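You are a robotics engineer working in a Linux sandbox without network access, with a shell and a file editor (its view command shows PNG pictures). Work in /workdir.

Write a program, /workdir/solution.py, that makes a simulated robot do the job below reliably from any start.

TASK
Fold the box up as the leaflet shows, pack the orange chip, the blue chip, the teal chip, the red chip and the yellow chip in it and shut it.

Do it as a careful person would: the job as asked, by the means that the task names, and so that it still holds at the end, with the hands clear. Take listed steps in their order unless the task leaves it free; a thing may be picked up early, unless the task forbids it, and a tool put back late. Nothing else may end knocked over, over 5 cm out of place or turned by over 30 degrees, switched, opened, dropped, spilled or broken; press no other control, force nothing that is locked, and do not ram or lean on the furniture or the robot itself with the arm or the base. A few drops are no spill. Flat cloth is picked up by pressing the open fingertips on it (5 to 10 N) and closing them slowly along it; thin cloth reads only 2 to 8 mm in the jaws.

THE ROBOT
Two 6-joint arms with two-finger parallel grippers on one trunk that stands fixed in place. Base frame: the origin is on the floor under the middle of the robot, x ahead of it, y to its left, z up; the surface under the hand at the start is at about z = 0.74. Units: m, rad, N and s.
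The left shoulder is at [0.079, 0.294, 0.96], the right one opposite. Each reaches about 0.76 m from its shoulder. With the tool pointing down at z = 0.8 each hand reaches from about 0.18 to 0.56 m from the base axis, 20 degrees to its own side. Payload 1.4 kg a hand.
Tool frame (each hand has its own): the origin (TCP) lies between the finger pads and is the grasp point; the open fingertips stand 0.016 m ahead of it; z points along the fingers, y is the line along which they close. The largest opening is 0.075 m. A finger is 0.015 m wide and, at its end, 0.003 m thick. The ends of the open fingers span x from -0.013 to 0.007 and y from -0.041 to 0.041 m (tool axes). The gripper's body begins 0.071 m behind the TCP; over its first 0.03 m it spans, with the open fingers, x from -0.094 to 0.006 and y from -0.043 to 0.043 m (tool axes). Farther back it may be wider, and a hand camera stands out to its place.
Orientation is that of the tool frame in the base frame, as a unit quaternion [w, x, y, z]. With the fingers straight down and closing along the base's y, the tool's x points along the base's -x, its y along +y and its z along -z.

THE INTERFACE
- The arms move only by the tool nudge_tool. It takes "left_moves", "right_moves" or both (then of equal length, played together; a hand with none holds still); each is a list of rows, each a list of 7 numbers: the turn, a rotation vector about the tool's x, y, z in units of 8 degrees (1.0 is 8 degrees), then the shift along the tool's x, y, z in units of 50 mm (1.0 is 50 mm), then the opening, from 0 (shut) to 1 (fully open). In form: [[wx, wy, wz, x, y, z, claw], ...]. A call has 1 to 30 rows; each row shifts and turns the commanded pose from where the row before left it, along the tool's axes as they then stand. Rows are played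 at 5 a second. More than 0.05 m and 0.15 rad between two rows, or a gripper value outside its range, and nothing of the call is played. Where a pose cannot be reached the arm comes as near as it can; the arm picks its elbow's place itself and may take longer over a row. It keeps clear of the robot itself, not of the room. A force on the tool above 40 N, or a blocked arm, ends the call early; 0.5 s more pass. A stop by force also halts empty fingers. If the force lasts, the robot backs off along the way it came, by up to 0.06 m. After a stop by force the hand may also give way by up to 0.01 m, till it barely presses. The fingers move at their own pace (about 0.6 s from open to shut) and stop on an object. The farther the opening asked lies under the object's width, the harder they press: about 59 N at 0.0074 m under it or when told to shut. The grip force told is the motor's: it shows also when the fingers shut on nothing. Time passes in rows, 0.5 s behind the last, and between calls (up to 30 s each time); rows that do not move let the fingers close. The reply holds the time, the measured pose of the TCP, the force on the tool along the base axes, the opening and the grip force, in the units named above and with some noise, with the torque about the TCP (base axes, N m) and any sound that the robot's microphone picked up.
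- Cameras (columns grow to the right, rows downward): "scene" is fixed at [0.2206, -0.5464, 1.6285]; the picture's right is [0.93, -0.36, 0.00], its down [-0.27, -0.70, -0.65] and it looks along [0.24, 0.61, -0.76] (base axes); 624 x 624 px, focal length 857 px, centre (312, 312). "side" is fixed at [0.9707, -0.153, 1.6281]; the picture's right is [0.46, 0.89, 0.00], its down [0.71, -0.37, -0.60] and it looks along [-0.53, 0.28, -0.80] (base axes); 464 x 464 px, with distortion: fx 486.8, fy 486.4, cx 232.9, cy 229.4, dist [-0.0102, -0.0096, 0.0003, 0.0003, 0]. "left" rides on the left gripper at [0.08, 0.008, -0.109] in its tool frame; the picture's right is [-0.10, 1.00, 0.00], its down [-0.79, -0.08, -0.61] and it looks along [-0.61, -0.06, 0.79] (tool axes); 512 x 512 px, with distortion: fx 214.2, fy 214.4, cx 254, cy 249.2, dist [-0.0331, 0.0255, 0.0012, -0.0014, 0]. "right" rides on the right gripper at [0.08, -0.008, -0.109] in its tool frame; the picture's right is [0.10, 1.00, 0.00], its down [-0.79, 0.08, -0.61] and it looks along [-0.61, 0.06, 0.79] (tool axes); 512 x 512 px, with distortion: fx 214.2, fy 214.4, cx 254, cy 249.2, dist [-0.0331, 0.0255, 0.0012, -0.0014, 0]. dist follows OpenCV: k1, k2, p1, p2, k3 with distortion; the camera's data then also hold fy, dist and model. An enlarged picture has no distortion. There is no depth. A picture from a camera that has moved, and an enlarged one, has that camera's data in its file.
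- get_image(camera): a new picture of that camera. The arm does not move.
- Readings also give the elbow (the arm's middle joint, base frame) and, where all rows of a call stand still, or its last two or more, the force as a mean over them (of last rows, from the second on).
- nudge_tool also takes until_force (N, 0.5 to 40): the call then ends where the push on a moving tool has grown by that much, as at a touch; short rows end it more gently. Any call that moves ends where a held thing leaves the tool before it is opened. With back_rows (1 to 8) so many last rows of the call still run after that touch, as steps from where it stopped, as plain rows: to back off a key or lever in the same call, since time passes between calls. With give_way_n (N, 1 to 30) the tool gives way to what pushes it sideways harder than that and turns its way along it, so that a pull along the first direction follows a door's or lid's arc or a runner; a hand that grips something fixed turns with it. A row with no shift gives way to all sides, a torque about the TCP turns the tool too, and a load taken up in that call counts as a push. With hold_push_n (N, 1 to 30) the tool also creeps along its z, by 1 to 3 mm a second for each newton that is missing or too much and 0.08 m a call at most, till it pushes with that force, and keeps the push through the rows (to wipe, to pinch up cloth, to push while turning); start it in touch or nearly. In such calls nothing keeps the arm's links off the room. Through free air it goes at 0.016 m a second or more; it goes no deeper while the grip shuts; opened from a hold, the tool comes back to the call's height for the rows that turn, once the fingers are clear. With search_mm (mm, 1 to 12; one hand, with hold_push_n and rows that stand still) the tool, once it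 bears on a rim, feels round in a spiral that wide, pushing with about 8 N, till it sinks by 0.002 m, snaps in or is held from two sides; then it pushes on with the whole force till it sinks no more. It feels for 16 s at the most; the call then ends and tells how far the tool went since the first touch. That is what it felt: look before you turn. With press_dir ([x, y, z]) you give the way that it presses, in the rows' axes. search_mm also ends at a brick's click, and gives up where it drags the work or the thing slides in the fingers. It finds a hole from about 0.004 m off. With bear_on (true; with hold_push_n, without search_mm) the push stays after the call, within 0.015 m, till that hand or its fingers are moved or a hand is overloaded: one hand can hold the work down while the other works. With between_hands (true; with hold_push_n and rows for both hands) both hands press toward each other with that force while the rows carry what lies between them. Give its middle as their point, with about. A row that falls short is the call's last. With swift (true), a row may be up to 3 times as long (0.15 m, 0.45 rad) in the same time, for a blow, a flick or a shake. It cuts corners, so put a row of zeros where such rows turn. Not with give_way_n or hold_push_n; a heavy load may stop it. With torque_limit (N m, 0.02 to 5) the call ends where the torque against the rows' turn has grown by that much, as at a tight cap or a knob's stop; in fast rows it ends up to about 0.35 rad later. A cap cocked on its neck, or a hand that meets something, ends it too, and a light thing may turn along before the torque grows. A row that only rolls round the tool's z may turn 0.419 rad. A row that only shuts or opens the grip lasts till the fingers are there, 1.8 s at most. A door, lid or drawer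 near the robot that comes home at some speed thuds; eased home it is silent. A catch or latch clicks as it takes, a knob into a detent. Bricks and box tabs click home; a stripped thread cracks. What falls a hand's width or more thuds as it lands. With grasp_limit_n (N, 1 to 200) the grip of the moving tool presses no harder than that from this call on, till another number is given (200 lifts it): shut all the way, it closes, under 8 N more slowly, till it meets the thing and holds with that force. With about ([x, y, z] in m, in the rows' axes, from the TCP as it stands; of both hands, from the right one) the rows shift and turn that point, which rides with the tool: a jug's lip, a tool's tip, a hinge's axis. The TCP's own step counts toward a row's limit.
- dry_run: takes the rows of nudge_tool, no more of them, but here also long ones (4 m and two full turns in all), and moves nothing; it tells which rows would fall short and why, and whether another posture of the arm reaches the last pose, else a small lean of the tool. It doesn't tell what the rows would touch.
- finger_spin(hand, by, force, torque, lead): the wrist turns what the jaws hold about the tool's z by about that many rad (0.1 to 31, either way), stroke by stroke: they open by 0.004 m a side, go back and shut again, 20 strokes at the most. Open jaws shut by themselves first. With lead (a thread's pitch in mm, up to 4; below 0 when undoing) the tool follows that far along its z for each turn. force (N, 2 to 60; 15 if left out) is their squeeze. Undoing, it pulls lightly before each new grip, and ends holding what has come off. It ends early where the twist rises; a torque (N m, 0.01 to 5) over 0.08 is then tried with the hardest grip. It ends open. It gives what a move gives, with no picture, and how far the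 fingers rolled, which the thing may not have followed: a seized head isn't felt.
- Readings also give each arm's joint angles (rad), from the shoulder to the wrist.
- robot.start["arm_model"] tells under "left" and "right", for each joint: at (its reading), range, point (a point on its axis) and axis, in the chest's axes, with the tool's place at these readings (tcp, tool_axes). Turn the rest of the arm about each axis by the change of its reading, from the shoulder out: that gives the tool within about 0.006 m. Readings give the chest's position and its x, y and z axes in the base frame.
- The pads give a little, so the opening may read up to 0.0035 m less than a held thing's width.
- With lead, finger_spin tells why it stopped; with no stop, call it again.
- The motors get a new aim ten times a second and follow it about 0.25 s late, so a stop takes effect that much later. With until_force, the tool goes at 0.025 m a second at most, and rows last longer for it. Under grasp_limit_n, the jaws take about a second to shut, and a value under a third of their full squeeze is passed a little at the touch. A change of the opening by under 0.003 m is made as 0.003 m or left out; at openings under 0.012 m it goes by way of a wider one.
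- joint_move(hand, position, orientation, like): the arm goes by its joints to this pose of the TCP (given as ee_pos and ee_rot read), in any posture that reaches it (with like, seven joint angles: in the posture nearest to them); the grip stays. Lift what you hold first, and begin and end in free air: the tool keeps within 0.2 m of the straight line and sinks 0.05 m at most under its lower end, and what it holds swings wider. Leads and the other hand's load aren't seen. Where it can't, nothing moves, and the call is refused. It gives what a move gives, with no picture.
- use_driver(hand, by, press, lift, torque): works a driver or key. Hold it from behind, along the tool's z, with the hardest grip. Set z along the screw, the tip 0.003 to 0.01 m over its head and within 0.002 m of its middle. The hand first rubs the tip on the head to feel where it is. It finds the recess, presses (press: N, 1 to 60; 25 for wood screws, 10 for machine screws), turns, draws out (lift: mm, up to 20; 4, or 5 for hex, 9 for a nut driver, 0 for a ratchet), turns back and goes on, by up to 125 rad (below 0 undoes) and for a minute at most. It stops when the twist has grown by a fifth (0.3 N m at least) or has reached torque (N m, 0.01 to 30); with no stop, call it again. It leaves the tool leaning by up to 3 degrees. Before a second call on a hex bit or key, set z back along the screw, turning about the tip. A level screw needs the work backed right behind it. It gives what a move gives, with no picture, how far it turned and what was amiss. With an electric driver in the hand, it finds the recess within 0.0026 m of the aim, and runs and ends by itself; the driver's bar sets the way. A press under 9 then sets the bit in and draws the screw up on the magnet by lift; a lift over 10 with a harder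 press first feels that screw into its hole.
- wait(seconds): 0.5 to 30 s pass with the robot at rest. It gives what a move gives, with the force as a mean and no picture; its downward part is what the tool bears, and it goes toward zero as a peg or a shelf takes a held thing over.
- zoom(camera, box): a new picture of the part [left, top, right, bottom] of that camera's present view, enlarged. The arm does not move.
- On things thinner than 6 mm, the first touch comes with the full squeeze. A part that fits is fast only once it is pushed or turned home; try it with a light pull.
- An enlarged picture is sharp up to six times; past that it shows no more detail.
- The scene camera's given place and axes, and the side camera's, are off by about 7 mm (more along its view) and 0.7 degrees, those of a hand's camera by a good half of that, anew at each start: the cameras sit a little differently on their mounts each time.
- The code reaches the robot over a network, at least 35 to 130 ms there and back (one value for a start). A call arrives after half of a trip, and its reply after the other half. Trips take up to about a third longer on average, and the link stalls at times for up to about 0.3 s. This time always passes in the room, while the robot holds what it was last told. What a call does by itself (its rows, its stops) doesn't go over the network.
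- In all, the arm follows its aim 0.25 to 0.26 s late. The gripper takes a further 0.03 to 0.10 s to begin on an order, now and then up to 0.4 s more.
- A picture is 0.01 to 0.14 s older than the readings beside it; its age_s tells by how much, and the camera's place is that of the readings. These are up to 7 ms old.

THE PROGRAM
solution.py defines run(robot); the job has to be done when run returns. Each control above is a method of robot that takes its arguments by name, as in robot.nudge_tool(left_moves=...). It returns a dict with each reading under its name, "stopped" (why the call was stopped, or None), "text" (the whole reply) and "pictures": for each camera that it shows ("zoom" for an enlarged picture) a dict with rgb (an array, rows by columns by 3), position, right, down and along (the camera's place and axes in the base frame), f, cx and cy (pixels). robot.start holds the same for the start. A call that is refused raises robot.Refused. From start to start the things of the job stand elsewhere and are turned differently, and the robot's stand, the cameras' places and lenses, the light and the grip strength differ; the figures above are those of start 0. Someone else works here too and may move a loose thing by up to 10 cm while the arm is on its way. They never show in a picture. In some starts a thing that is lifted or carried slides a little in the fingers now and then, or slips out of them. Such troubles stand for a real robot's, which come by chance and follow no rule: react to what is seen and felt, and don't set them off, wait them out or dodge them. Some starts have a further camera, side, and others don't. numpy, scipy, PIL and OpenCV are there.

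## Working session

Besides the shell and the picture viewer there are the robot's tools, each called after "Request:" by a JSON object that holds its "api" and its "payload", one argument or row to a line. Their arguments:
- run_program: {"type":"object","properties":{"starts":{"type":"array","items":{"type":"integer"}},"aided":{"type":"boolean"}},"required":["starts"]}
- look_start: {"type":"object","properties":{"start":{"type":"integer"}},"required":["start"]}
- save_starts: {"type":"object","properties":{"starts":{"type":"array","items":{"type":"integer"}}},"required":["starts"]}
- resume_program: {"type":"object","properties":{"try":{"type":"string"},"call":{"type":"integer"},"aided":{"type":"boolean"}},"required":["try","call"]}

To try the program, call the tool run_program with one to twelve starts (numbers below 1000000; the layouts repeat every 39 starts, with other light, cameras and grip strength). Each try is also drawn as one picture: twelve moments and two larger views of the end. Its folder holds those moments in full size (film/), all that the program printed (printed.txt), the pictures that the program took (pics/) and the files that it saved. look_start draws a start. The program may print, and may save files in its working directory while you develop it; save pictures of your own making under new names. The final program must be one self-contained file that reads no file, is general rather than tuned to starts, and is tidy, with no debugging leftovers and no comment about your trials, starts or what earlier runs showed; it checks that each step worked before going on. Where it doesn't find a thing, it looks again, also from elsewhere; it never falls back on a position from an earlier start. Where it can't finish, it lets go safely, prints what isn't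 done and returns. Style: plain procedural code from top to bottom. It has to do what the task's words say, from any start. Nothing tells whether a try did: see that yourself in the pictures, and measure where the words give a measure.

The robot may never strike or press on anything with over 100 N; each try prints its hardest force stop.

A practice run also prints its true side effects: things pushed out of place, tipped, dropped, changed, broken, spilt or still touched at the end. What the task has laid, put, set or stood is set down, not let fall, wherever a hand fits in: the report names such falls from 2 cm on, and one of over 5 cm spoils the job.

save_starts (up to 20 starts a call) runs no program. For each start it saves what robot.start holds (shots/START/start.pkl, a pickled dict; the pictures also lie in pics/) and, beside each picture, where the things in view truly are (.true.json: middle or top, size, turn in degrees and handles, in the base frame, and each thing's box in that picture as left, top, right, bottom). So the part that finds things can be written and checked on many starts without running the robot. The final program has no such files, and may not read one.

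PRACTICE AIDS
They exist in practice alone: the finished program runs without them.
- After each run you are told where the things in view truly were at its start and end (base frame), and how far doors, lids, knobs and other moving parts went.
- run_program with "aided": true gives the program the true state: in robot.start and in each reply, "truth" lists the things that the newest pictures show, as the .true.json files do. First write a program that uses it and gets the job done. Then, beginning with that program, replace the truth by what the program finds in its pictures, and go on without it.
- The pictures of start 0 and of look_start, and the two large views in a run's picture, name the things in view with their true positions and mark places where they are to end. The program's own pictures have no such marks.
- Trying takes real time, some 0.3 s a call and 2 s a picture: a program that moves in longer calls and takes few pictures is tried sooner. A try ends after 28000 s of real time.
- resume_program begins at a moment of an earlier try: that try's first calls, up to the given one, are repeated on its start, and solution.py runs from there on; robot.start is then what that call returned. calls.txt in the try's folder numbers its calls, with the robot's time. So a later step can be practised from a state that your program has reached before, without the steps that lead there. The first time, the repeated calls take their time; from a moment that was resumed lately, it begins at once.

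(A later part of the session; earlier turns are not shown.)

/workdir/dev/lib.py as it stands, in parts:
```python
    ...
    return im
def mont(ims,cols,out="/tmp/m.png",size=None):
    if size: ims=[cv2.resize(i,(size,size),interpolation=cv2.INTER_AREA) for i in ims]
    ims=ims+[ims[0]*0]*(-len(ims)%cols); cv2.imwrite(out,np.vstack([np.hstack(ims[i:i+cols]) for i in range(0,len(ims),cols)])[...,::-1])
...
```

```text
truly, parts that move: box left front ear turns from 90 (shut) to 0 (open) degrees: -0 at the start, -6.1 to 136.8 on the way, 89.6 at the end; box wall top turns from 90 (shut) to 0 (open) degrees: -0 at the start, -0 to 124.1 on the way, 83.5 at the end; box front wall turns from 90 (shut) to 0 (open) degrees: -0 at the start, -0.4 to 90.6 on the way, 89.4 at the end; box inner wall turns from 90 (shut) to 0 (open) degrees: 0 at the start, -1.3 to 109.5 on the way, 95.5 at the end; box left side turns from 90 (shut) to 0 (open) degrees: 0 at the start, 0 to 137.4 on the way, 89.7 at the end; box left back ear turns from 90 (shut) to 0 (open) degrees: 0 at the start, -6.1 to 141.3 on the way, 89.4 at the end; box right front ear turns from 90 (shut) to 0 (open) degrees: -0 at the start, -10.5 to 136.5 on the way, 89.6 at the end; box back wall turns from 90 (shut) to 0 (open) degrees: -0 at the start, -0.7 to 90.6 on the way, 87.3 at the end
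The box is folded, packed and shut.

start 415: the program ran to its end; ended at 1741 s after 927 calls; force stops 2, the hardest at 41 N; side effects: none; picture: runs/133_start415/film.png
truly, at the start (base frame, m): box middle [0.389, 0.245, 0.741], turned -50.0 degrees; orange chip middle [0.562, -0.064, 0.757], turned 110.0 degrees; box inside top [0.391, 0.246, 0.743], turned -50.0 degrees; blue chip middle [0.493, 0.009, 0.757], turned 105.0 degrees; teal chip middle [0.478, -0.09, 0.757], turned 107.0 degrees; red chip middle [0.409, -0.017, 0.757], turned 111.0 degrees; yellow chip middle [0.394, -0.116, 0.757], turned 104.0 degrees; box wall top middle [0.3, 0.169, 0.741], turned to -0.0 degrees (shut 90.0, open 0.0); box inner wall middle [0.28, 0.153, 0.741], turned to 0.0 degrees (shut 90.0, open 0.0); box front wall middle [0.319, 0.186, 0.741], turned to -0.0 degrees (shut 90.0, open 0.0); chip board middle [0.465, -0.047, 0.744], turned 107.0 degrees; box right front ear middle [0.394, 0.093, 0.741], turned to -0.0 degrees (shut 90.0, open 0.0); box left front ear middle [0.24, 0.275, 0.741], turned to -0.0 degrees (shut 90.0, open 0.0); box right side middle [0.466, 0.154, 0.741], turned to 0.0 degrees (shut 90.0, open 0.0); box left side middle [0.312, 0.336, 0.741], turned to 0.0 degrees (shut 90.0, open 0.0); yellow cloth middle [0.511, -0.259, 0.757], its own corners [[0.499, -0.277, 0.754], [0.387, -0.255, 0.749], [0.551, -0.199, 0.741], [0.626, -0.305, 0.741]], 28% lying open
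truly, at the end (base frame, m): box middle [0.384, 0.192, 0.741], turned -24.0 degrees; orange chip middle [0.344, 0.251, 0.751], turned 155.0 degrees; box inside top [0.384, 0.193, 0.743], turned -24.0 degrees; blue chip middle [0.452, 0.201, 0.751], turned 158.0 degrees; teal chip middle [0.397, 0.225, 0.751], turned 156.0 degrees; red chip middle [0.346, 0.184, 0.751], turned 156.0 degrees; yellow chip middle [0.408, 0.155, 0.751], turned 155.0 degrees; yellow cloth middle [0.511, -0.259, 0.757], its own corners [[0.499, -0.277, 0.754], [0.387, -0.255, 0.749], [0.551, -0.199, 0.741], [0.626, -0.305, 0.741]], 28% lying open; box left back ear middle [0.345, 0.281, 0.764], turned to 89.4 degrees (shut 90.0, open 0.0); blue work shorts middle [0.349, -0.569, 0.773], its own corners (two of the hem, then the upper outer ends) [[0.303, -0.559, 0.741], [0.312, -0.688, 0.741], [0.416, -0.687, 0.746], [0.442, -0.539, 0.742]], the middle of its top edge [0.369, -0.645, 0.741], 18% lying open; box back wall middle [0.412, 0.256, 0.764], turned to 87.3 degrees (shut 90.0, open 0.0); chip board middle [0.465, -0.047, 0.744], turned 107.0 degrees; box left lid wing middle [0.301, 0.233, 0.767], turned to 88.9 degrees (shut 90.0, open 0.0); box left side middle [0.295, 0.23, 0.764], turned to 89.6 degrees (shut 90.0, open 0.0); box lid middle [0.387, 0.198, 0.784], turned to 94.6 degrees (shut 90.0, open 0.0); box right back ear middle [0.475, 0.223, 0.764], turned to 89.4 degrees (shut 90.0, open 0.0)
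truly, parts that move: box wall top turns from 90 (shut) to 0 (open) degrees: -0 at the start, -0 to 121.7 on the way, 88.1 at the end; box inner wall turns from 90 (shut) to 0 (open) degrees: 0 at the start, -1.2 to 109.7 on the way, 92.1 at the end; box front wall turns from 90 (shut) to 0 (open) degrees: -0 at the start, -0.1 to 90.6 on the way, 89.4 at the end; box right front ear turns from 90 (shut) to 0 (open) degrees: -0 at the start, -8.2 to 140.4 on the way, 89.6 at the end; box left front ear turns from 90 (shut) to 0 (open) degrees: -0 at the start, -8.8 to 135.4 on the way, 89.6 at the end; box right side turns from 90 (shut) to 0 (open) degrees: 0 at the start, 0 to 138.4 on the way, 89 at the end; box left side turns from 90 (shut) to 0 (open) degrees: 0 at the start, 0 to 138.7 on the way, 89.6 at the end; box back wall turns from 90 (shut) to 0 (open) degrees: -0 at the start, -0.5 to 90.5 on the way, 87.3 at the end
The box is folded, packed and shut.

start 419: the program ran to its end; ended at 1707 s after 933 calls; force stops 4, the hardest at 40 N; side effects: none; picture: runs/133_start419/film.png
truly, at the start (base frame, m): box middle [0.383, 0.213, 0.741], turned 169.0 degrees; orange chip middle [0.279, -0.145, 0.757], turned -83.0 degrees; box inside top [0.383, 0.211, 0.743], turned 169.0 degrees; blue chip middle [0.329, -0.231, 0.757], turned -88.0 degrees; teal chip middle [0.367, -0.139, 0.757], turned -86.0 degrees; red chip middle [0.417, -0.225, 0.757], turned -82.0 degrees; yellow chip middle [0.455, -0.132, 0.757], turned -89.0 degrees; box back wall middle [0.365, 0.123, 0.741], turned to -0.0 degrees (shut 90.0, open 0.0); box right back ear middle [0.249, 0.147, 0.741], turned to 0.0 degrees (shut 90.0, open 0.0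); box lid middle [0.348, 0.038, 0.741], turned to 0.0 degrees (shut 90.0, open 0.0); box right lid wing middle [0.241, 0.056, 0.741], turned to 0.0 degrees (shut 90.0, open 0.0); chip board middle [0.37, -0.183, 0.744], turned -86.0 degrees; box right side middle [0.266, 0.236, 0.741], turned to 0.0 degrees (shut 90.0, open 0.0); box lid flap middle [0.332, -0.043, 0.741], turned to 0.0 degrees (shut 90.0, open 0.0); box left back ear middle [0.482, 0.1, 0.741], turned to 0.0 degrees (shut 90.0, open 0.0); box left lid wing middle [0.454, 0.014, 0.741], turned to 0.0 degrees (shut 90.0, open 0.0)
truly, at the end (base frame, m): box middle [0.369, 0.192, 0.741], turned -23.0 degrees; orange chip middle [0.331, 0.25, 0.751], turned -116.0 degrees; box inside top [0.37, 0.194, 0.743], turned -23.0 degrees; blue chip middle [0.439, 0.203, 0.751], turned -21.0 degrees; teal chip middle [0.385, 0.224, 0.751], turned -23.0 degrees; red chip middle [0.33, 0.185, 0.751], turned -24.0 degrees; yellow chip middle [0.393, 0.156, 0.751], turned -24.0 degrees; chip board middle [0.37, -0.183, 0.744], turned -86.0 degrees; yellow cloth middle [0.511, -0.359, 0.757], its own corners [[0.499, -0.377, 0.754], [0.387, -0.355, 0.749], [0.551, -0.299, 0.741], [0.626, -0.405, 0.741]], 28% lying open; box left back ear middle [0.33, 0.281, 0.764], turned to 89.6 degrees (shut 90.0, open 0.0); box back wall middle [0.397, 0.256, 0.764], turned to 87.6 degrees (shut 90.0, open 0.0); box left lid wing middle [0.286, 0.234, 0.766], turned to 87.6 degrees (shut 90.0, open 0.0); box left side middle [0.28, 0.231, 0.764], turned to 89.7 degrees (shut 90.0, open 0.0); box lid middle [0.372, 0.198, 0.783], turned to 95.2 degrees (shut 90.0, open 0.0); box right back ear middle [0.461, 0.224, 0.764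], turned to 89.4 degrees (shut 90.0, open 0.0); box left front ear middle [0.28, 0.159, 0.764], turned to 89.6 degrees (shut 90.0, open 0.0)
truly, parts that move: box back wall turns from 90 (shut) to 0 (open) degrees: -0 at the start, -0.4 to 90.6 on the way, 87.6 at the end; box right back ear turns from 90 (shut) to 0 (open) degrees: 0 at the start, -12.5 to 142.7 on the way, 89.4 at the end; box lid turns from 90 (shut) to 0 (open) degrees: 0 at the start, -0.3 to 95.2 on the way, 95.2 at the end; box right lid wing turns from 90 (shut) to 0 (open) degrees: 0 at the start, 0 to 152.3 on the way, 87.7 at the end; box right side turns from 90 (shut) to 0 (open) degrees: 0 at the start, 0 to 140.4 on the way, 89.1 at the end; box lid flap turns from 90 (shut) to 0 (open) degrees: 0 at the start, 0 to 112.3 on the way, 84.5 at the end; box left back ear turns from 90 (shut) to 0 (open) degrees: 0 at the start, -12.1 to 145.5 on the way, 89.6 at the end; box left lid wing turns from 90 (shut) to 0 (open) degrees: 0 at the start, 0 to 147 on the way, 87.6 at the end
The box is folded, packed and shut.

start 427: the program ran to its end; ended at 1699 s after 896 calls; force stops 0; side effects: none; picture: runs/133_start427/film.png
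truly, at the start (base frame, m): box middle [0.449, 0.077, 0.741], turned -19.0 degrees; orange chip middle [0.282, -0.195, 0.757], turned -84.0 degrees; box inside top [0.45, 0.079, 0.743], turned -19.0 degrees; blue chip middle [0.33, -0.282, 0.757], turned -89.0 degrees; teal chip middle [0.37, -0.19, 0.757], turned -87.0 degrees; red chip middle [0.418, -0.278, 0.757], turned -83.0 degrees; yellow chip middle [0.457, -0.185, 0.757], turned -90.0 degrees; box left front ear middle [0.306, 0.026, 0.741], turned to -0.0 degrees (shut 90.0, open 0.0); box left side middle [0.336, 0.115, 0.741], turned to 0.0 degrees (shut 90.0, open 0.0); box front wall middle [0.42, -0.01, 0.741], turned to -0.0 degrees (shut 90.0, open 0.0); box wall top middle [0.412, -0.034, 0.741], turned to -0.0 degrees (shut 90.0, open 0.0); box inner wall middle [0.404, -0.058, 0.741], turned to 0.0 degrees (shut 90.0, open 0.0); chip board middle [0.372, -0.235, 0.744], turned -87.0 degrees; box left back ear middle [0.365, 0.201, 0.741], turned to 0.0 degrees (shut 90.0, open 0.0); box back wall middle [0.478, 0.164, 0.741], turned to -0.0 degrees (shut 90.0, open 0.0); box right front ear middle [0.532, -0.05, 0.741], turned to -0.0 degrees (shut 90.0, open 0.0)
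truly, at the end (base frame, m): box middle [0.383, 0.18, 0.741], turned -24.0 degrees; orange chip middle [0.345, 0.238, 0.751], turned -117.0 degrees; box inside top [0.384, 0.182, 0.743], turned -24.0 degrees; blue chip middle [0.452, 0.189, 0.751], turned -22.0 degrees; teal chip middle [0.399, 0.212, 0.751], turned -25.0 degrees; red chip middle [0.346, 0.173, 0.751], turned -24.0 degrees; yellow chip middle [0.407, 0.146, 0.751], turned -24.0 degrees; chip board middle [0.372, -0.235, 0.744], turned -87.0 degrees; yellow cloth middle [0.511, -0.409, 0.757], its own corners [[0.499, -0.427, 0.754], [0.387, -0.405, 0.749], [0.551, -0.349, 0.741], [0.626, -0.455, 0.741]], 28% lying open; box left back ear middle [0.345, 0.27, 0.764], turned to 89.4 degrees (shut 90.0, open 0.0); box back wall middle [0.412, 0.244, 0.764], turned to 87.3 degrees (shut 90.0, open 0.0); box left lid wing middle [0.301, 0.223, 0.767], turned to 90.4 degrees (shut 90.0, open 0.0); box left side middle [0.295, 0.22, 0.764], turned to 89.7 degrees (shut 90.0, open 0.0); box lid middle [0.386, 0.187, 0.784], turned to 95.2 degrees (shut 90.0, open 0.0); box right back ear middle [0.475, 0.212, 0.764], turned to 89.4 degrees (shut 90.0, open 0.0); box left front ear middle [0.294, 0.148, 0.764], turned to 89.6 degrees (shut 90.0, open 0.0)
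truly, parts that move: box left front ear turns from 90 (shut) to 0 (open) degrees: -0 at the start, -6.6 to 135.6 on the way, 89.6 at the end; box left side turns from 90 (shut) to 0 (open) degrees: 0 at the start, 0 to 137.6 on the way, 89.7 at the end; box front wall turns from 90 (shut) to 0 (open) degrees: -0 at the start, -0.1 to 90.7 on the way, 89.4 at the end; box wall top turns from 90 (shut) to 0 (open) degrees: -0 at the start, -0 to 123.6 on the way, 81.8 at the end; box inner wall turns from 90 (shut) to 0 (open) degrees: 0 at the start, -1.3 to 109.9 on the way, 97.2 at the end; box left back ear turns from 90 (shut) to 0 (open) degrees: 0 at the start, -6.6 to 141.8 on the way, 89.4 at the end; box back wall turns from 90 (shut) to 0 (open) degrees: -0 at the start, -0.5 to 90.5 on the way, 87.3 at the end; box right front ear turns from 90 (shut) to 0 (open) degrees: -0 at the start, -11.4 to 138.3 on the way, 89.6 at the end
The box is folded, packed and shut.
```

```bash
cd /workdir; cmp solution.py old/final_132.py && echo same; ls runs/133_start406 runs/133_start406/film; for s in 353 358 391 394 398 401 403 406 410 415 419 427; do echo "$s: lost=$(grep -ciE 'left the tool|slipp|lost|thud|no longer' runs/133_start$s/calls.txt) grips=$(grep -c 'grasp_limit_n' runs/133_start$s/calls.txt)"; done; tail -5 runs/133_start353/calls.txt | cut -c1-250; grep -ihE 'left the tool|slipp|lost|thud|no longer' runs/133_start*/calls.txt | cut -c1-260 | head -20
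```

```text
same
runs/133_start406:
calls.txt
film
film.png
pics
printed.txt
solution.py

runs/133_start406/film:
00_0s.png
01_55s.png
02_104s.png
03_170s.png
04_289s.png
05_463s.png
06_640s.png
07_838s.png
08_1033s.png
09_1276s.png
10_1588s.png
11_1865s.png
353: lost=0 grips=0
358: lost=0 grips=0
391: lost=0 grips=0
394: lost=0 grips=0
398: lost=0 grips=0
401: lost=0 grips=0
403: lost=0 grips=0
406: lost=0 grips=0
410: lost=0 grips=0
415: lost=0 grips=0
419: lost=0 grips=0
427: lost=0 grips=0
909 1684.5 s zoom
910 1686.4 s nudge_tool
911 1689.8 s nudge_tool
912 1690.8 s nudge_tool
913 1691.5 s nudge_tool
```

```bash
cd /workdir; python3 - <<'E'
import cv2,glob,numpy as np
S=[353,358,391,394,398,401,403,406,410,415,419,427]
print(cv2.imread('runs/133_start406/film.png').shape, cv2.imread(sorted(glob.glob('runs/133_start406/film/*'))[-1]).shape)
ims=[]
for s in S:
    f=sorted(glob.glob(f'runs/133_start{s}/pics/*zoom*.png') or glob.glob(f'runs/133_start{s}/pics/*.png'))[-1]
    im=cv2.resize(cv2.imread(f),(400,400),interpolation=cv2.INTER_AREA); cv2.putText(im,str(s),(8,26),0,.9,(0,0,255),2); ims.append(im)
cv2.imwrite('/tmp/m.png',np.vstack([np.hstack(ims[i:i+4]) for i in range(0,12,4)]))
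for s in S:
    P=sorted(glob.glob(f'runs/133_start{s}/pics/*.png')); print(s,len(P),[p.split('/')[-1][:4] for p in P[-22:]])
E
```

```text
(1000, 1280, 3) (400, 640, 3)
353 106 ['721_', '735_', '749_', '752_', '762_', '773_', '776_', '791_', '803_', '815_', '819_', '822_', '839_', '842_', '859_', '869_', '887_', '890_', '907_', '910_', '927_', '972_']
358 113 ['759_', '772_', '775_', '786_', '797_', '800_', '811_', '814_', '828_', '840_', '852_', '856_', '859_', '876_', '879_', '896_', '907_', '924_', '927_', '944_', '947_', '964_']
391 98 ['670_', '683_', '695_', '710_', '724_', '735_', '745_', '761_', '773_', '785_', '789_', '793_', '810_', '813_', '830_', '840_', '858_', '861_', '878_', '881_', '898_', '943_']
394 119 ['787_', '797_', '807_', '820_', '823_', '837_', '851_', '861_', '872_', '885_', '896_', '899_', '913_', '926_', '938_', '942_', '945_', '955_', '958_', '975_', '978_', '996_']
398 107 ['740_', '743_', '754_', '768_', '781_', '792_', '804_', '816_', '831_', '843_', '856_', '860_', '863_', '880_', '883_', '900_', '910_', '928_', '931_', '948_', '951_', '968_']
401 117 ['782_', '785_', '796_', '810_', '823_', '834_', '845_', '857_', '860_', '874_', '886_', '898_', '902_', '905_', '922_', '925_', '942_', '952_', '970_', '973_', '990_', '993_']
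403 111 ['750_', '764_', '779_', '782_', '792_', '804_', '816_', '819_', '833_', '845_', '857_', '861_', '864_', '882_', '885_', '902_', '912_', '929_', '932_', '950_', '953_', '970_']
406 110 ['755_', '768_', '780_', '783_', '797_', '809_', '821_', '825_', '828_', '846_', '849_', '859_', '862_', '875_', '878_', '896_', '906_', '923_', '926_', '943_', '946_', '964_']
410 114 ['770_', '784_', '797_', '810_', '814_', '824_', '835_', '846_', '850_', '863_', '875_', '888_', '892_', '895_', '912_', '915_', '932_', '942_', '954_', '964_', '981_', '984_']
415 108 ['738_', '751_', '754_', '764_', '776_', '787_', '790_', '805_', '817_', '828_', '832_', '836_', '853_', '856_', '873_', '883_', '901_', '904_', '921_', '924_', '941_', '986_']
419 109 ['759_', '769_', '779_', '782_', '785_', '798_', '801_', '814_', '827_', '838_', '842_', '845_', '863_', '866_', '884_', '894_', '911_', '914_', '931_', '934_', '952_', '995_']
427 102 ['695_', '698_', '710_', '724_', '739_', '749_', '760_', '774_', '786_', '798_', '802_', '805_', '823_', '826_', '843_', '854_', '871_', '874_', '891_', '894_', '912_', '954_']
```

View /tmp/m.png

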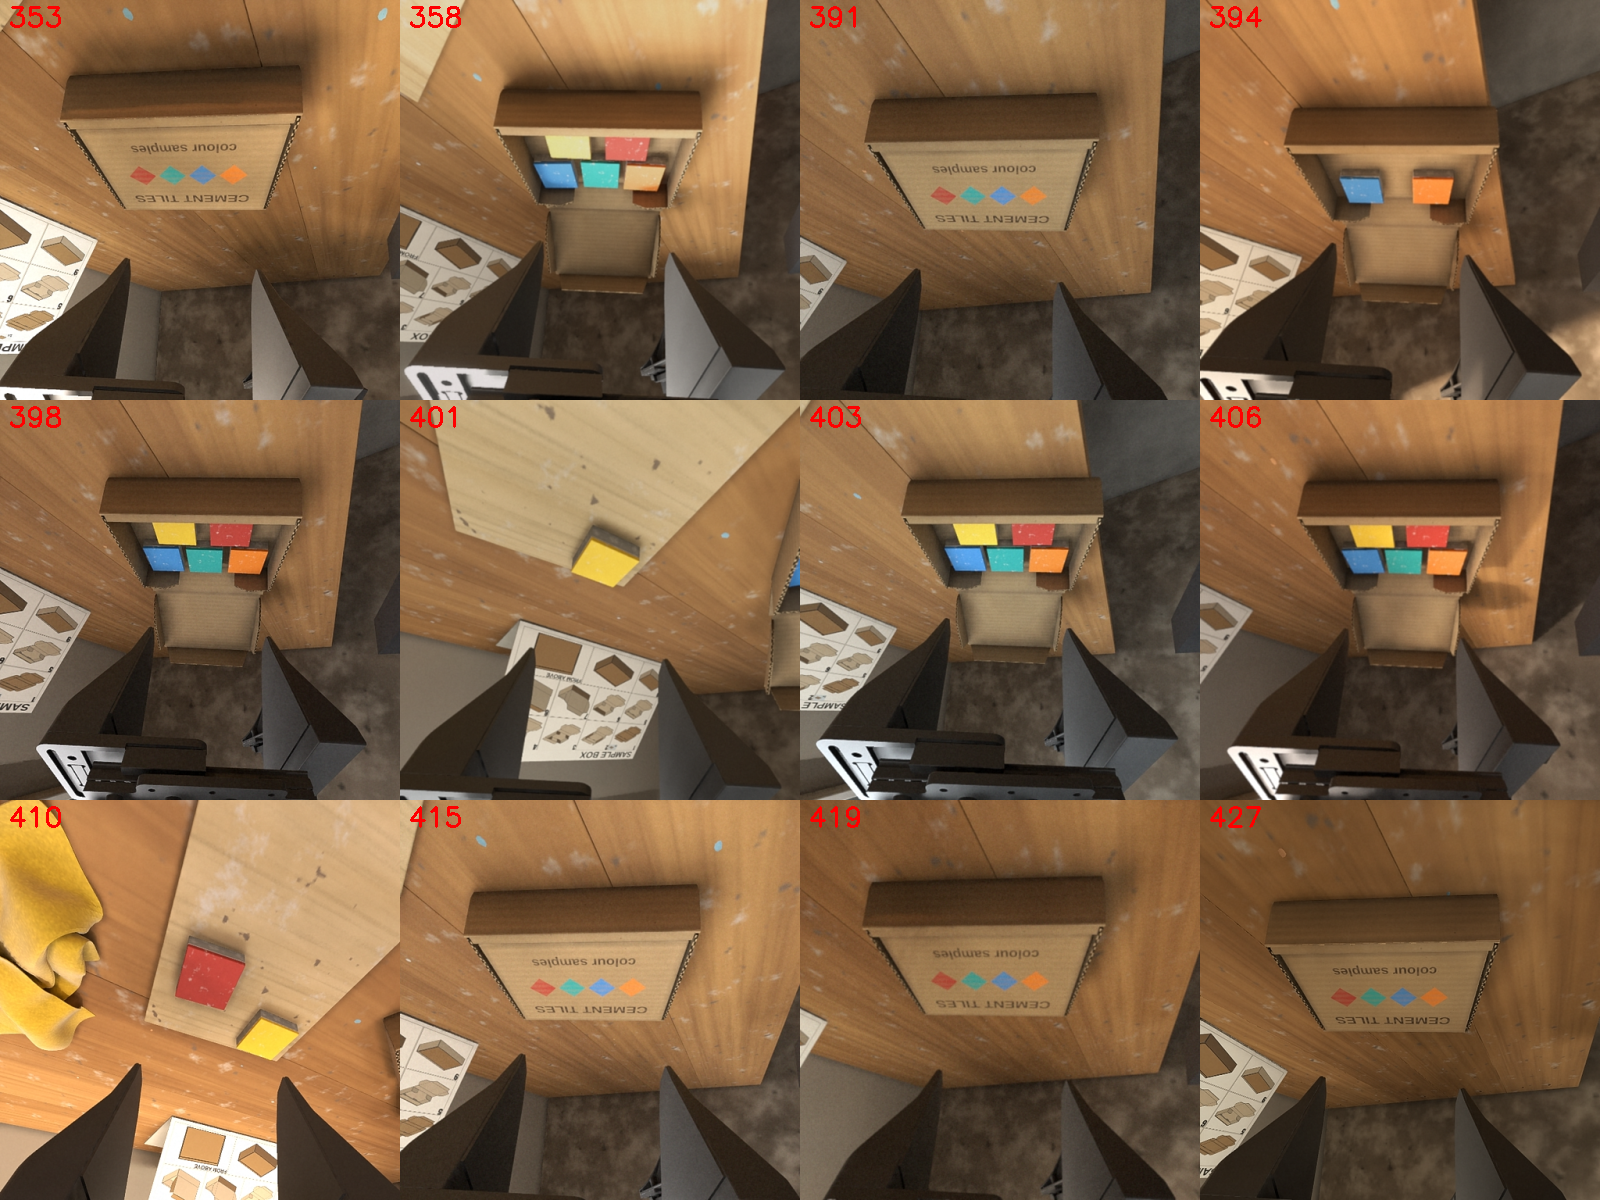

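```bash
cd /workdir; python3 - <<'E'
import cv2,glob,numpy as np
S=[353,358,391,394,398,401,403,406,410,415,419,427]
num=lambda p:int(p.split('/')[-1].split('_')[0])
ims=[];rows=[]
for s in S:
    P=sorted(glob.glob(f'runs/133_start{s}/pics/*.png'),key=num)
    im=cv2.resize(cv2.imread(P[-1]),(400,400),interpolation=cv2.INTER_AREA); cv2.putText(im,str(s),(8,26),0,.9,(0,0,255),2); ims.append(im)
    row=[cv2.resize(cv2.imread(p),(124,124),interpolation=cv2.INTER_AREA) for p in P[-16:]]; cv2.putText(row[0],str(s),(4,20),0,.7,(0,0,255),2); rows.append(np.hstack(row))
cv2.imwrite('/tmp/m.png',np.vstack([np.hstack(ims[i:i+4]) for i in range(0,12,4)])); cv2.imwrite('/tmp/m2.png',np.vstack(rows))
E
```

```text
(no output)
```

View /tmp/m.png

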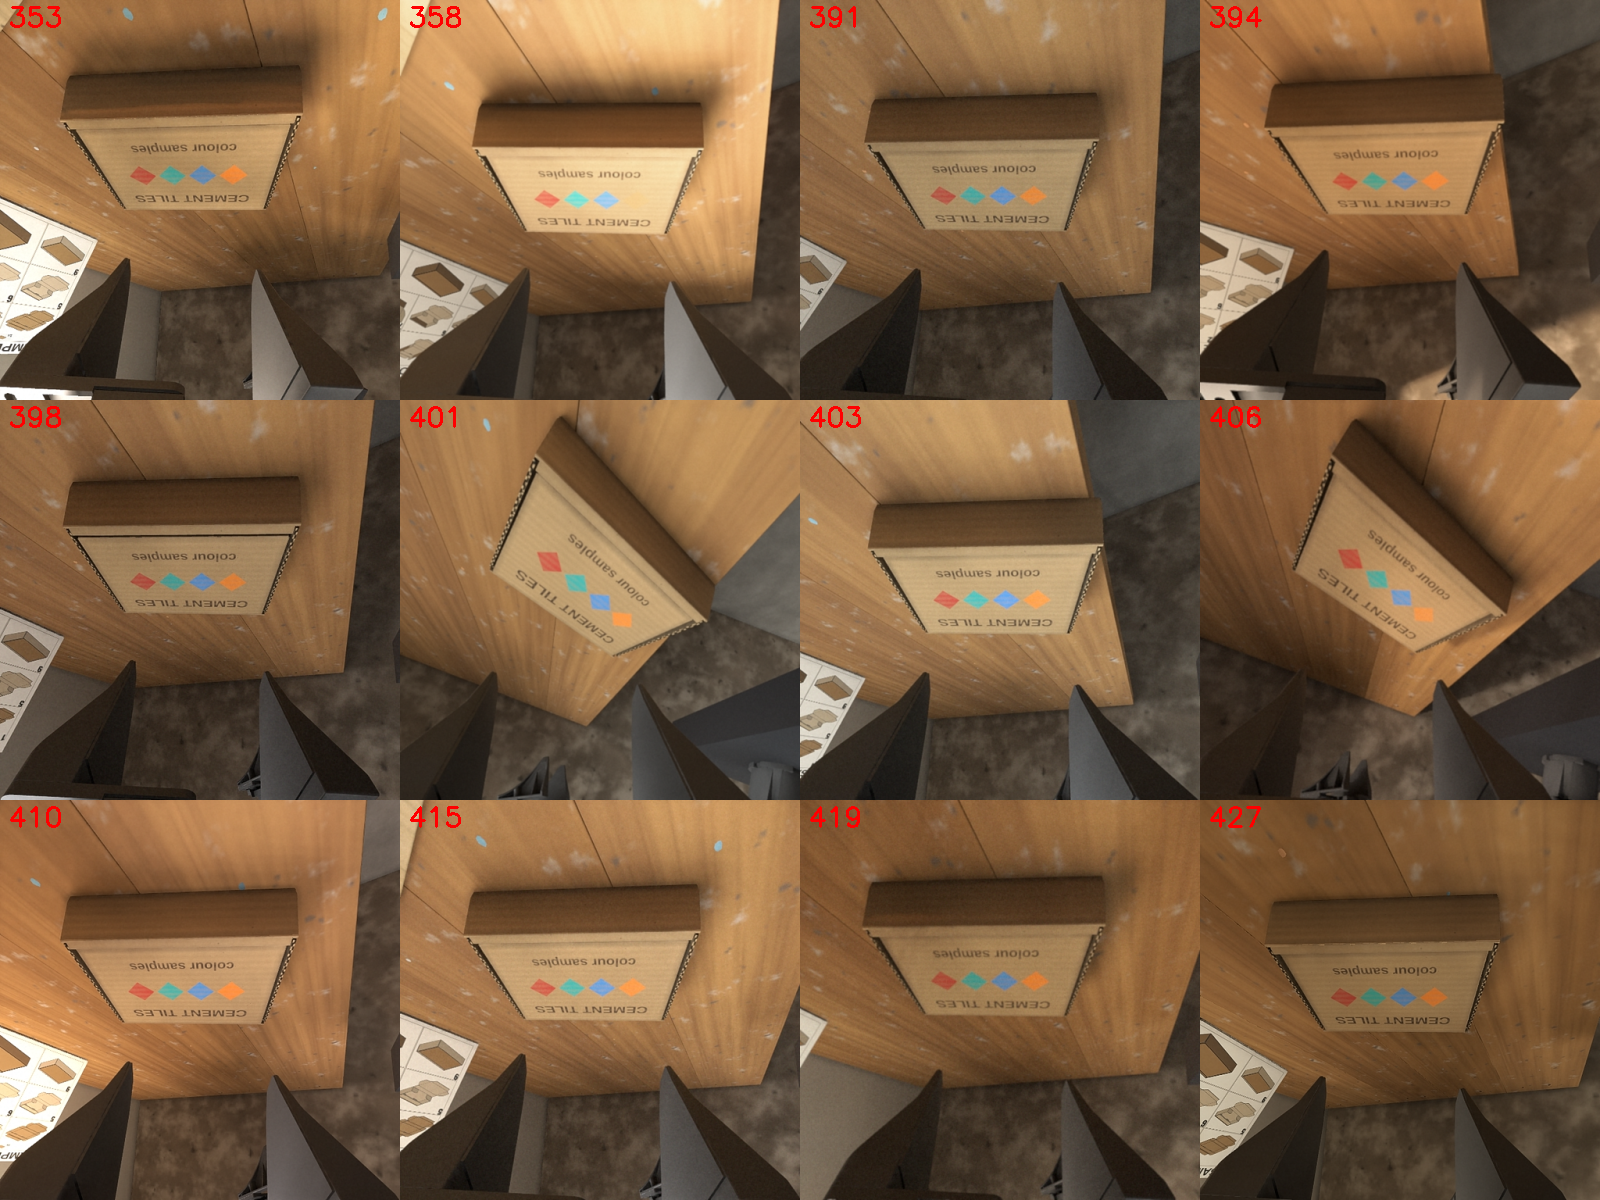

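View /tmp/m2.png

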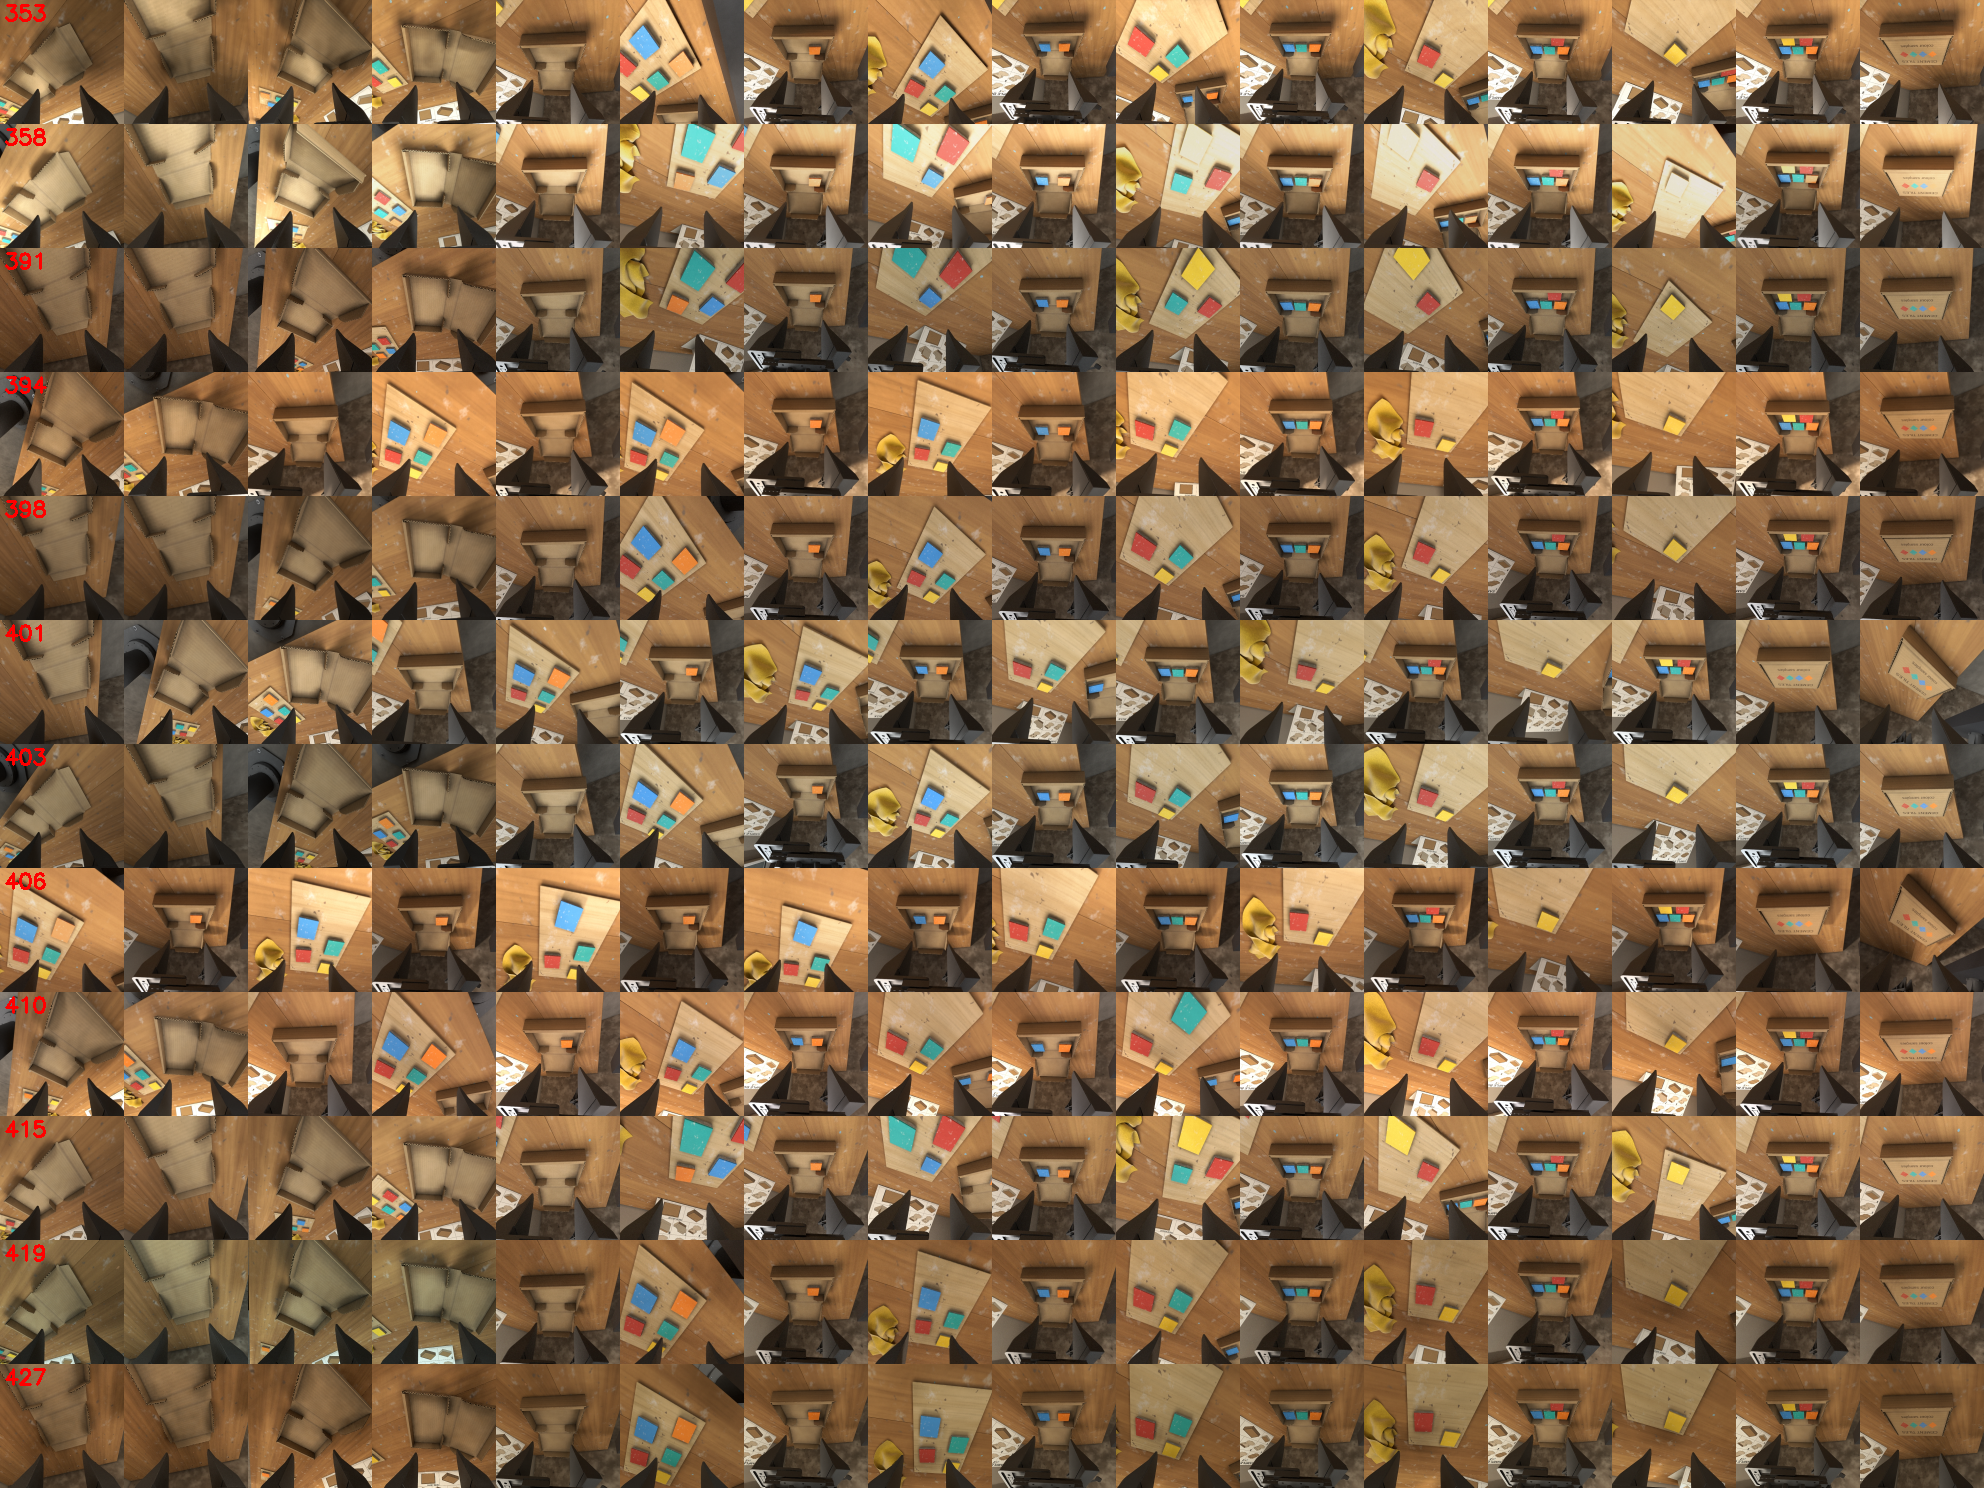

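Request:
{"api": "run_program", "payload": {
  "starts": [393,396,400,402,405,407,409,412,414,418,421,424],
  "aided": false
}}

```text
start 393: the program ran to its end; ended at 1758 s after 922 calls; force stops 2, the hardest at 40 N; side effects: none; picture: runs/134_start393/film.png
truly, at the start (base frame, m): box middle [0.392, 0.213, 0.741], turned -5.0 degrees; orange chip middle [0.501, -0.165, 0.757], turned 101.0 degrees; box inside top [0.392, 0.215, 0.743], turned -5.0 degrees; blue chip middle [0.444, -0.082, 0.757], turned 96.0 degrees; teal chip middle [0.413, -0.178, 0.757], turned 98.0 degrees; red chip middle [0.357, -0.095, 0.757], turned 102.0 degrees; yellow chip middle [0.326, -0.19, 0.757], turned 95.0 degrees; box left front ear middle [0.266, 0.129, 0.741], turned to -0.0 degrees (shut 90.0, open 0.0); box front wall middle [0.384, 0.122, 0.741], turned to -0.0 degrees (shut 90.0, open 0.0); box wall top middle [0.382, 0.096, 0.741], turned to -0.0 degrees (shut 90.0, open 0.0); box inner wall middle [0.38, 0.071, 0.741], turned to 0.0 degrees (shut 90.0, open 0.0); box left side middle [0.273, 0.223, 0.741], turned to 0.0 degrees (shut 90.0, open 0.0); chip board middle [0.407, -0.133, 0.744], turned 98.0 degrees; box left back ear middle [0.28, 0.313, 0.741], turned to 0.0 degrees (shut 90.0, open 0.0); box right front ear middle [0.503, 0.11, 0.741], turned to -0.0 degrees (shut 90.0, open 0.0); box back wall middle [0.399, 0.305, 0.741], turned to -0.0 degrees (shut 90.0, open 0.0)
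truly, at the end (base frame, m): box middle [0.376, 0.182, 0.741], turned -26.0 degrees; orange chip middle [0.339, 0.242, 0.751], turned 153.0 degrees; box inside top [0.377, 0.184, 0.743], turned -26.0 degrees; blue chip middle [0.445, 0.192, 0.751], turned 155.0 degrees; teal chip middle [0.392, 0.215, 0.751], turned 154.0 degrees; red chip middle [0.338, 0.177, 0.751], turned 155.0 degrees; yellow chip middle [0.399, 0.145, 0.751], turned 154.0 degrees; yellow cloth middle [0.461, -0.309, 0.757], its own corners [[0.449, -0.327, 0.754], [0.337, -0.305, 0.749], [0.501, -0.249, 0.741], [0.576, -0.355, 0.741]], 28% lying open; chip board middle [0.407, -0.133, 0.744], turned 98.0 degrees; box left back ear middle [0.34, 0.272, 0.764], turned to 89.5 degrees (shut 90.0, open 0.0); box back wall middle [0.406, 0.245, 0.764], turned to 87.4 degrees (shut 90.0, open 0.0); box left lid wing middle [0.295, 0.227, 0.767], turned to 87.6 degrees (shut 90.0, open 0.0); box left side middle [0.289, 0.224, 0.764], turned to 89.6 degrees (shut 90.0, open 0.0); box lid middle [0.379, 0.189, 0.784], turned to 95.1 degrees (shut 90.0, open 0.0); blue work shorts middle [0.299, -0.619, 0.773], its own corners (two of the hem, then the upper outer ends) [[0.253, -0.609, 0.741], [0.262, -0.738, 0.741], [0.366, -0.737, 0.746], [0.392, -0.589, 0.742]], the middle of its top edge [0.319, -0.695, 0.741], 18% lying open; box right back ear middle [0.469, 0.211, 0.764], turned to 89.4 degrees (shut 90.0, open 0.0)
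truly, parts that move: box left front ear turns from 90 (shut) to 0 (open) degrees: -0 at the start, -9.5 to 139.1 on the way, 89.6 at the end; box front wall turns from 90 (shut) to 0 (open) degrees: -0 at the start, -0.1 to 90.6 on the way, 89.5 at the end; box wall top turns from 90 (shut) to 0 (open) degrees: -0 at the start, -0 to 120.1 on the way, 84.7 at the end; box inner wall turns from 90 (shut) to 0 (open) degrees: 0 at the start, -1.4 to 109.2 on the way, 95.8 at the end; box left side turns from 90 (shut) to 0 (open) degrees: 0 at the start, 0 to 139 on the way, 89.6 at the end; box left back ear turns from 90 (shut) to 0 (open) degrees: 0 at the start, -9.5 to 142.5 on the way, 89.5 at the end; box right front ear turns from 90 (shut) to 0 (open) degrees: -0 at the start, -10.7 to 140.5 on the way, 89.6 at the end; box back wall turns from 90 (shut) to 0 (open) degrees: -0 at the start, -0.4 to 90.5 on the way, 87.4 at the end
The box is folded, packed and shut.

start 396: the program ran to its end; ended at 1799 s after 986 calls; force stops 0; side effects: none; picture: runs/134_start396/film.png
truly, at the start (base frame, m): box middle [0.521, 0.189, 0.741], turned -17.0 degrees; orange chip middle [0.39, -0.109, 0.757], turned -78.0 degrees; box inside top [0.521, 0.191, 0.743], turned -17.0 degrees; blue chip middle [0.448, -0.191, 0.757], turned -83.0 degrees; teal chip middle [0.477, -0.095, 0.757], turned -81.0 degrees; red chip middle [0.535, -0.177, 0.757], turned -77.0 degrees; yellow chip middle [0.564, -0.081, 0.757], turned -84.0 degrees; box left front ear middle [0.379, 0.134, 0.741], turned to -0.0 degrees (shut 90.0, open 0.0); box left side middle [0.407, 0.224, 0.741], turned to 0.0 degrees (shut 90.0, open 0.0); blue work shorts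 middle [0.449, -0.669, 0.773], its own corners (two of the hem, then the upper outer ends) [[0.403, -0.659, 0.741], [0.412, -0.788, 0.741], [0.516, -0.787, 0.746], [0.542, -0.639, 0.742]], the middle of its top edge [0.469, -0.745, 0.741], 18% lying open; box wall top middle [0.486, 0.077, 0.741], turned to -0.0 degrees (shut 90.0, open 0.0); box inner wall middle [0.479, 0.052, 0.741], turned to 0.0 degrees (shut 90.0, open 0.0); box front wall middle [0.494, 0.101, 0.741], turned to -0.0 degrees (shut 90.0, open 0.0); box left back ear middle [0.433, 0.311, 0.741], turned to 0.0 degrees (shut 90.0, open 0.0); box back wall middle [0.547, 0.277, 0.741], turned to -0.0 degrees (shut 90.0, open 0.0); box right front ear middle [0.607, 0.065, 0.741], turned to -0.0 degrees (shut 90.0, open 0.0)
truly, at the end (base frame, m): box middle [0.383, 0.193, 0.741], turned -24.0 degrees; orange chip middle [0.34, 0.248, 0.751], turned -24.0 degrees; box inside top [0.383, 0.194, 0.743], turned -24.0 degrees; blue chip middle [0.452, 0.203, 0.751], turned -22.0 degrees; teal chip middle [0.395, 0.224, 0.751], turned -24.0 degrees; red chip middle [0.342, 0.184, 0.751], turned -22.0 degrees; yellow chip middle [0.406, 0.155, 0.751], turned -24.0 degrees; chip board middle [0.485, -0.139, 0.744], turned -81.0 degrees; box left back ear middle [0.345, 0.282, 0.764], turned to 89.4 degrees (shut 90.0, open 0.0); yellow cloth middle [0.611, -0.359, 0.757], its own corners [[0.599, -0.377, 0.754], [0.487, -0.355, 0.749], [0.651, -0.299, 0.741], [0.726, -0.405, 0.741]], 28% lying open; box back wall middle [0.411, 0.257, 0.764], turned to 87.3 degrees (shut 90.0, open 0.0); box left lid wing middle [0.3, 0.235, 0.767], turned to 88.5 degrees (shut 90.0, open 0.0); box left side middle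 [0.294, 0.232, 0.764], turned to 89.5 degrees (shut 90.0, open 0.0); box lid middle [0.386, 0.199, 0.784], turned to 94.6 degrees (shut 90.0, open 0.0); box right back ear middle [0.475, 0.224, 0.764], turned to 89.4 degrees (shut 90.0, open 0.0); box left front ear middle [0.293, 0.161, 0.764], turned to 89.6 degrees (shut 90.0, open 0.0)
truly, parts that move: box left front ear turns from 90 (shut) to 0 (open) degrees: -0 at the start, -8.3 to 138.6 on the way, 89.6 at the end; box left side turns from 90 (shut) to 0 (open) degrees: 0 at the start, 0 to 138.4 on the way, 89.5 at the end; box wall top turns from 90 (shut) to 0 (open) degrees: -0 at the start, -0 to 127.3 on the way, 80.8 at the end; box inner wall turns from 90 (shut) to 0 (open) degrees: 0 at the start, -1.3 to 111.9 on the way, 99.4 at the end; box front wall turns from 90 (shut) to 0 (open) degrees: -0 at the start, -0.1 to 90.6 on the way, 89.5 at the end; box left back ear turns from 90 (shut) to 0 (open) degrees: 0 at the start, -8.2 to 138.4 on the way, 89.4 at the end; box back wall turns from 90 (shut) to 0 (open) degrees: -0 at the start, -0.4 to 90.6 on the way, 87.3 at the end; box right front ear turns from 90 (shut) to 0 (open) degrees: -0 at the start, -9.8 to 139.3 on the way, 89.6 at the end
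The box is folded, packed and shut.

start 400: the program ran to its end; ended at 1789 s after 994 calls; force stops 2, the hardest at 43 N; side effects: none; picture: runs/134_start400/film.png
truly, at the start (base frame, m): box middle [0.375, 0.153, 0.741], turned -33.0 degrees; orange chip middle [0.25, -0.068, 0.757], turned -95.0 degrees; box inside top [0.375, 0.154, 0.743], turned -33.0 degrees; blue chip middle [0.281, -0.164, 0.757], turned -100.0 degrees; teal chip middle [0.337, -0.081, 0.757], turned -98.0 degrees; red chip middle [0.368, -0.176, 0.757], turned -94.0 degrees; yellow chip middle [0.425, -0.094, 0.757], turned -101.0 degrees; box front wall middle [0.324, 0.076, 0.741], turned to -0.0 degrees (shut 90.0, open 0.0); box wall top middle [0.31, 0.054, 0.741], turned to -0.0 degrees (shut 90.0, open 0.0); box left front ear middle [0.223, 0.139, 0.741], turned to -0.0 degrees (shut 90.0, open 0.0); box inner wall middle [0.296, 0.033, 0.741], turned to 0.0 degrees (shut 90.0, open 0.0); box left side middle [0.275, 0.218, 0.741], turned to 0.0 degrees (shut 90.0, open 0.0); chip board middle [0.331, -0.125, 0.744], turned -98.0 degrees; box back wall middle [0.425, 0.229, 0.741], turned to -0.0 degrees (shut 90.0, open 0.0); box right front ear middle [0.422, 0.009, 0.741], turned to -0.0 degrees (shut 90.0, open 0.0); box right side middle [0.474, 0.087, 0.741], turned to 0.0 degrees (shut 90.0, open 0.0)
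truly, at the end (base frame, m): box middle [0.381, 0.188, 0.741], turned -23.0 degrees; orange chip middle [0.339, 0.243, 0.751], turned -116.0 degrees; box inside top [0.382, 0.189, 0.743], turned -23.0 degrees; blue chip middle [0.449, 0.2, 0.751], turned -112.0 degrees; teal chip middle [0.394, 0.222, 0.751], turned -112.0 degrees; red chip middle [0.343, 0.18, 0.751], turned -24.0 degrees; yellow chip middle [0.404, 0.154, 0.751], turned -112.0 degrees; yellow cloth middle [0.462, -0.309, 0.757], its own corners [[0.449, -0.327, 0.754], [0.337, -0.305, 0.749], [0.501, -0.249, 0.741], [0.577, -0.355, 0.741]], 28% lying open; chip board middle [0.331, -0.125, 0.744], turned -98.0 degrees; box left back ear middle [0.341, 0.276, 0.764], turned to 89.4 degrees (shut 90.0, open 0.0); box back wall middle [0.409, 0.252, 0.764], turned to 87.6 degrees (shut 90.0, open 0.0); box left lid wing middle [0.298, 0.228, 0.766], turned to 87.6 degrees (shut 90.0, open 0.0); box left side middle [0.292, 0.225, 0.764], turned to 89.7 degrees (shut 90.0, open 0.0); box lid middle [0.384, 0.194, 0.783], turned to 95.1 degrees (shut 90.0, open 0.0); blue work shorts middle [0.299, -0.619, 0.773], its own corners (two of the hem, then the upper outer ends) [[0.254, -0.609, 0.741], [0.262, -0.738, 0.741], [0.367, -0.737, 0.746], [0.392, -0.589, 0.742]], the middle of its top edge [0.319, -0.695, 0.741], 18% lying open; box right back ear middle [0.473, 0.221, 0.764], turned to 89.4 degrees (shut 90.0, open 0.0)
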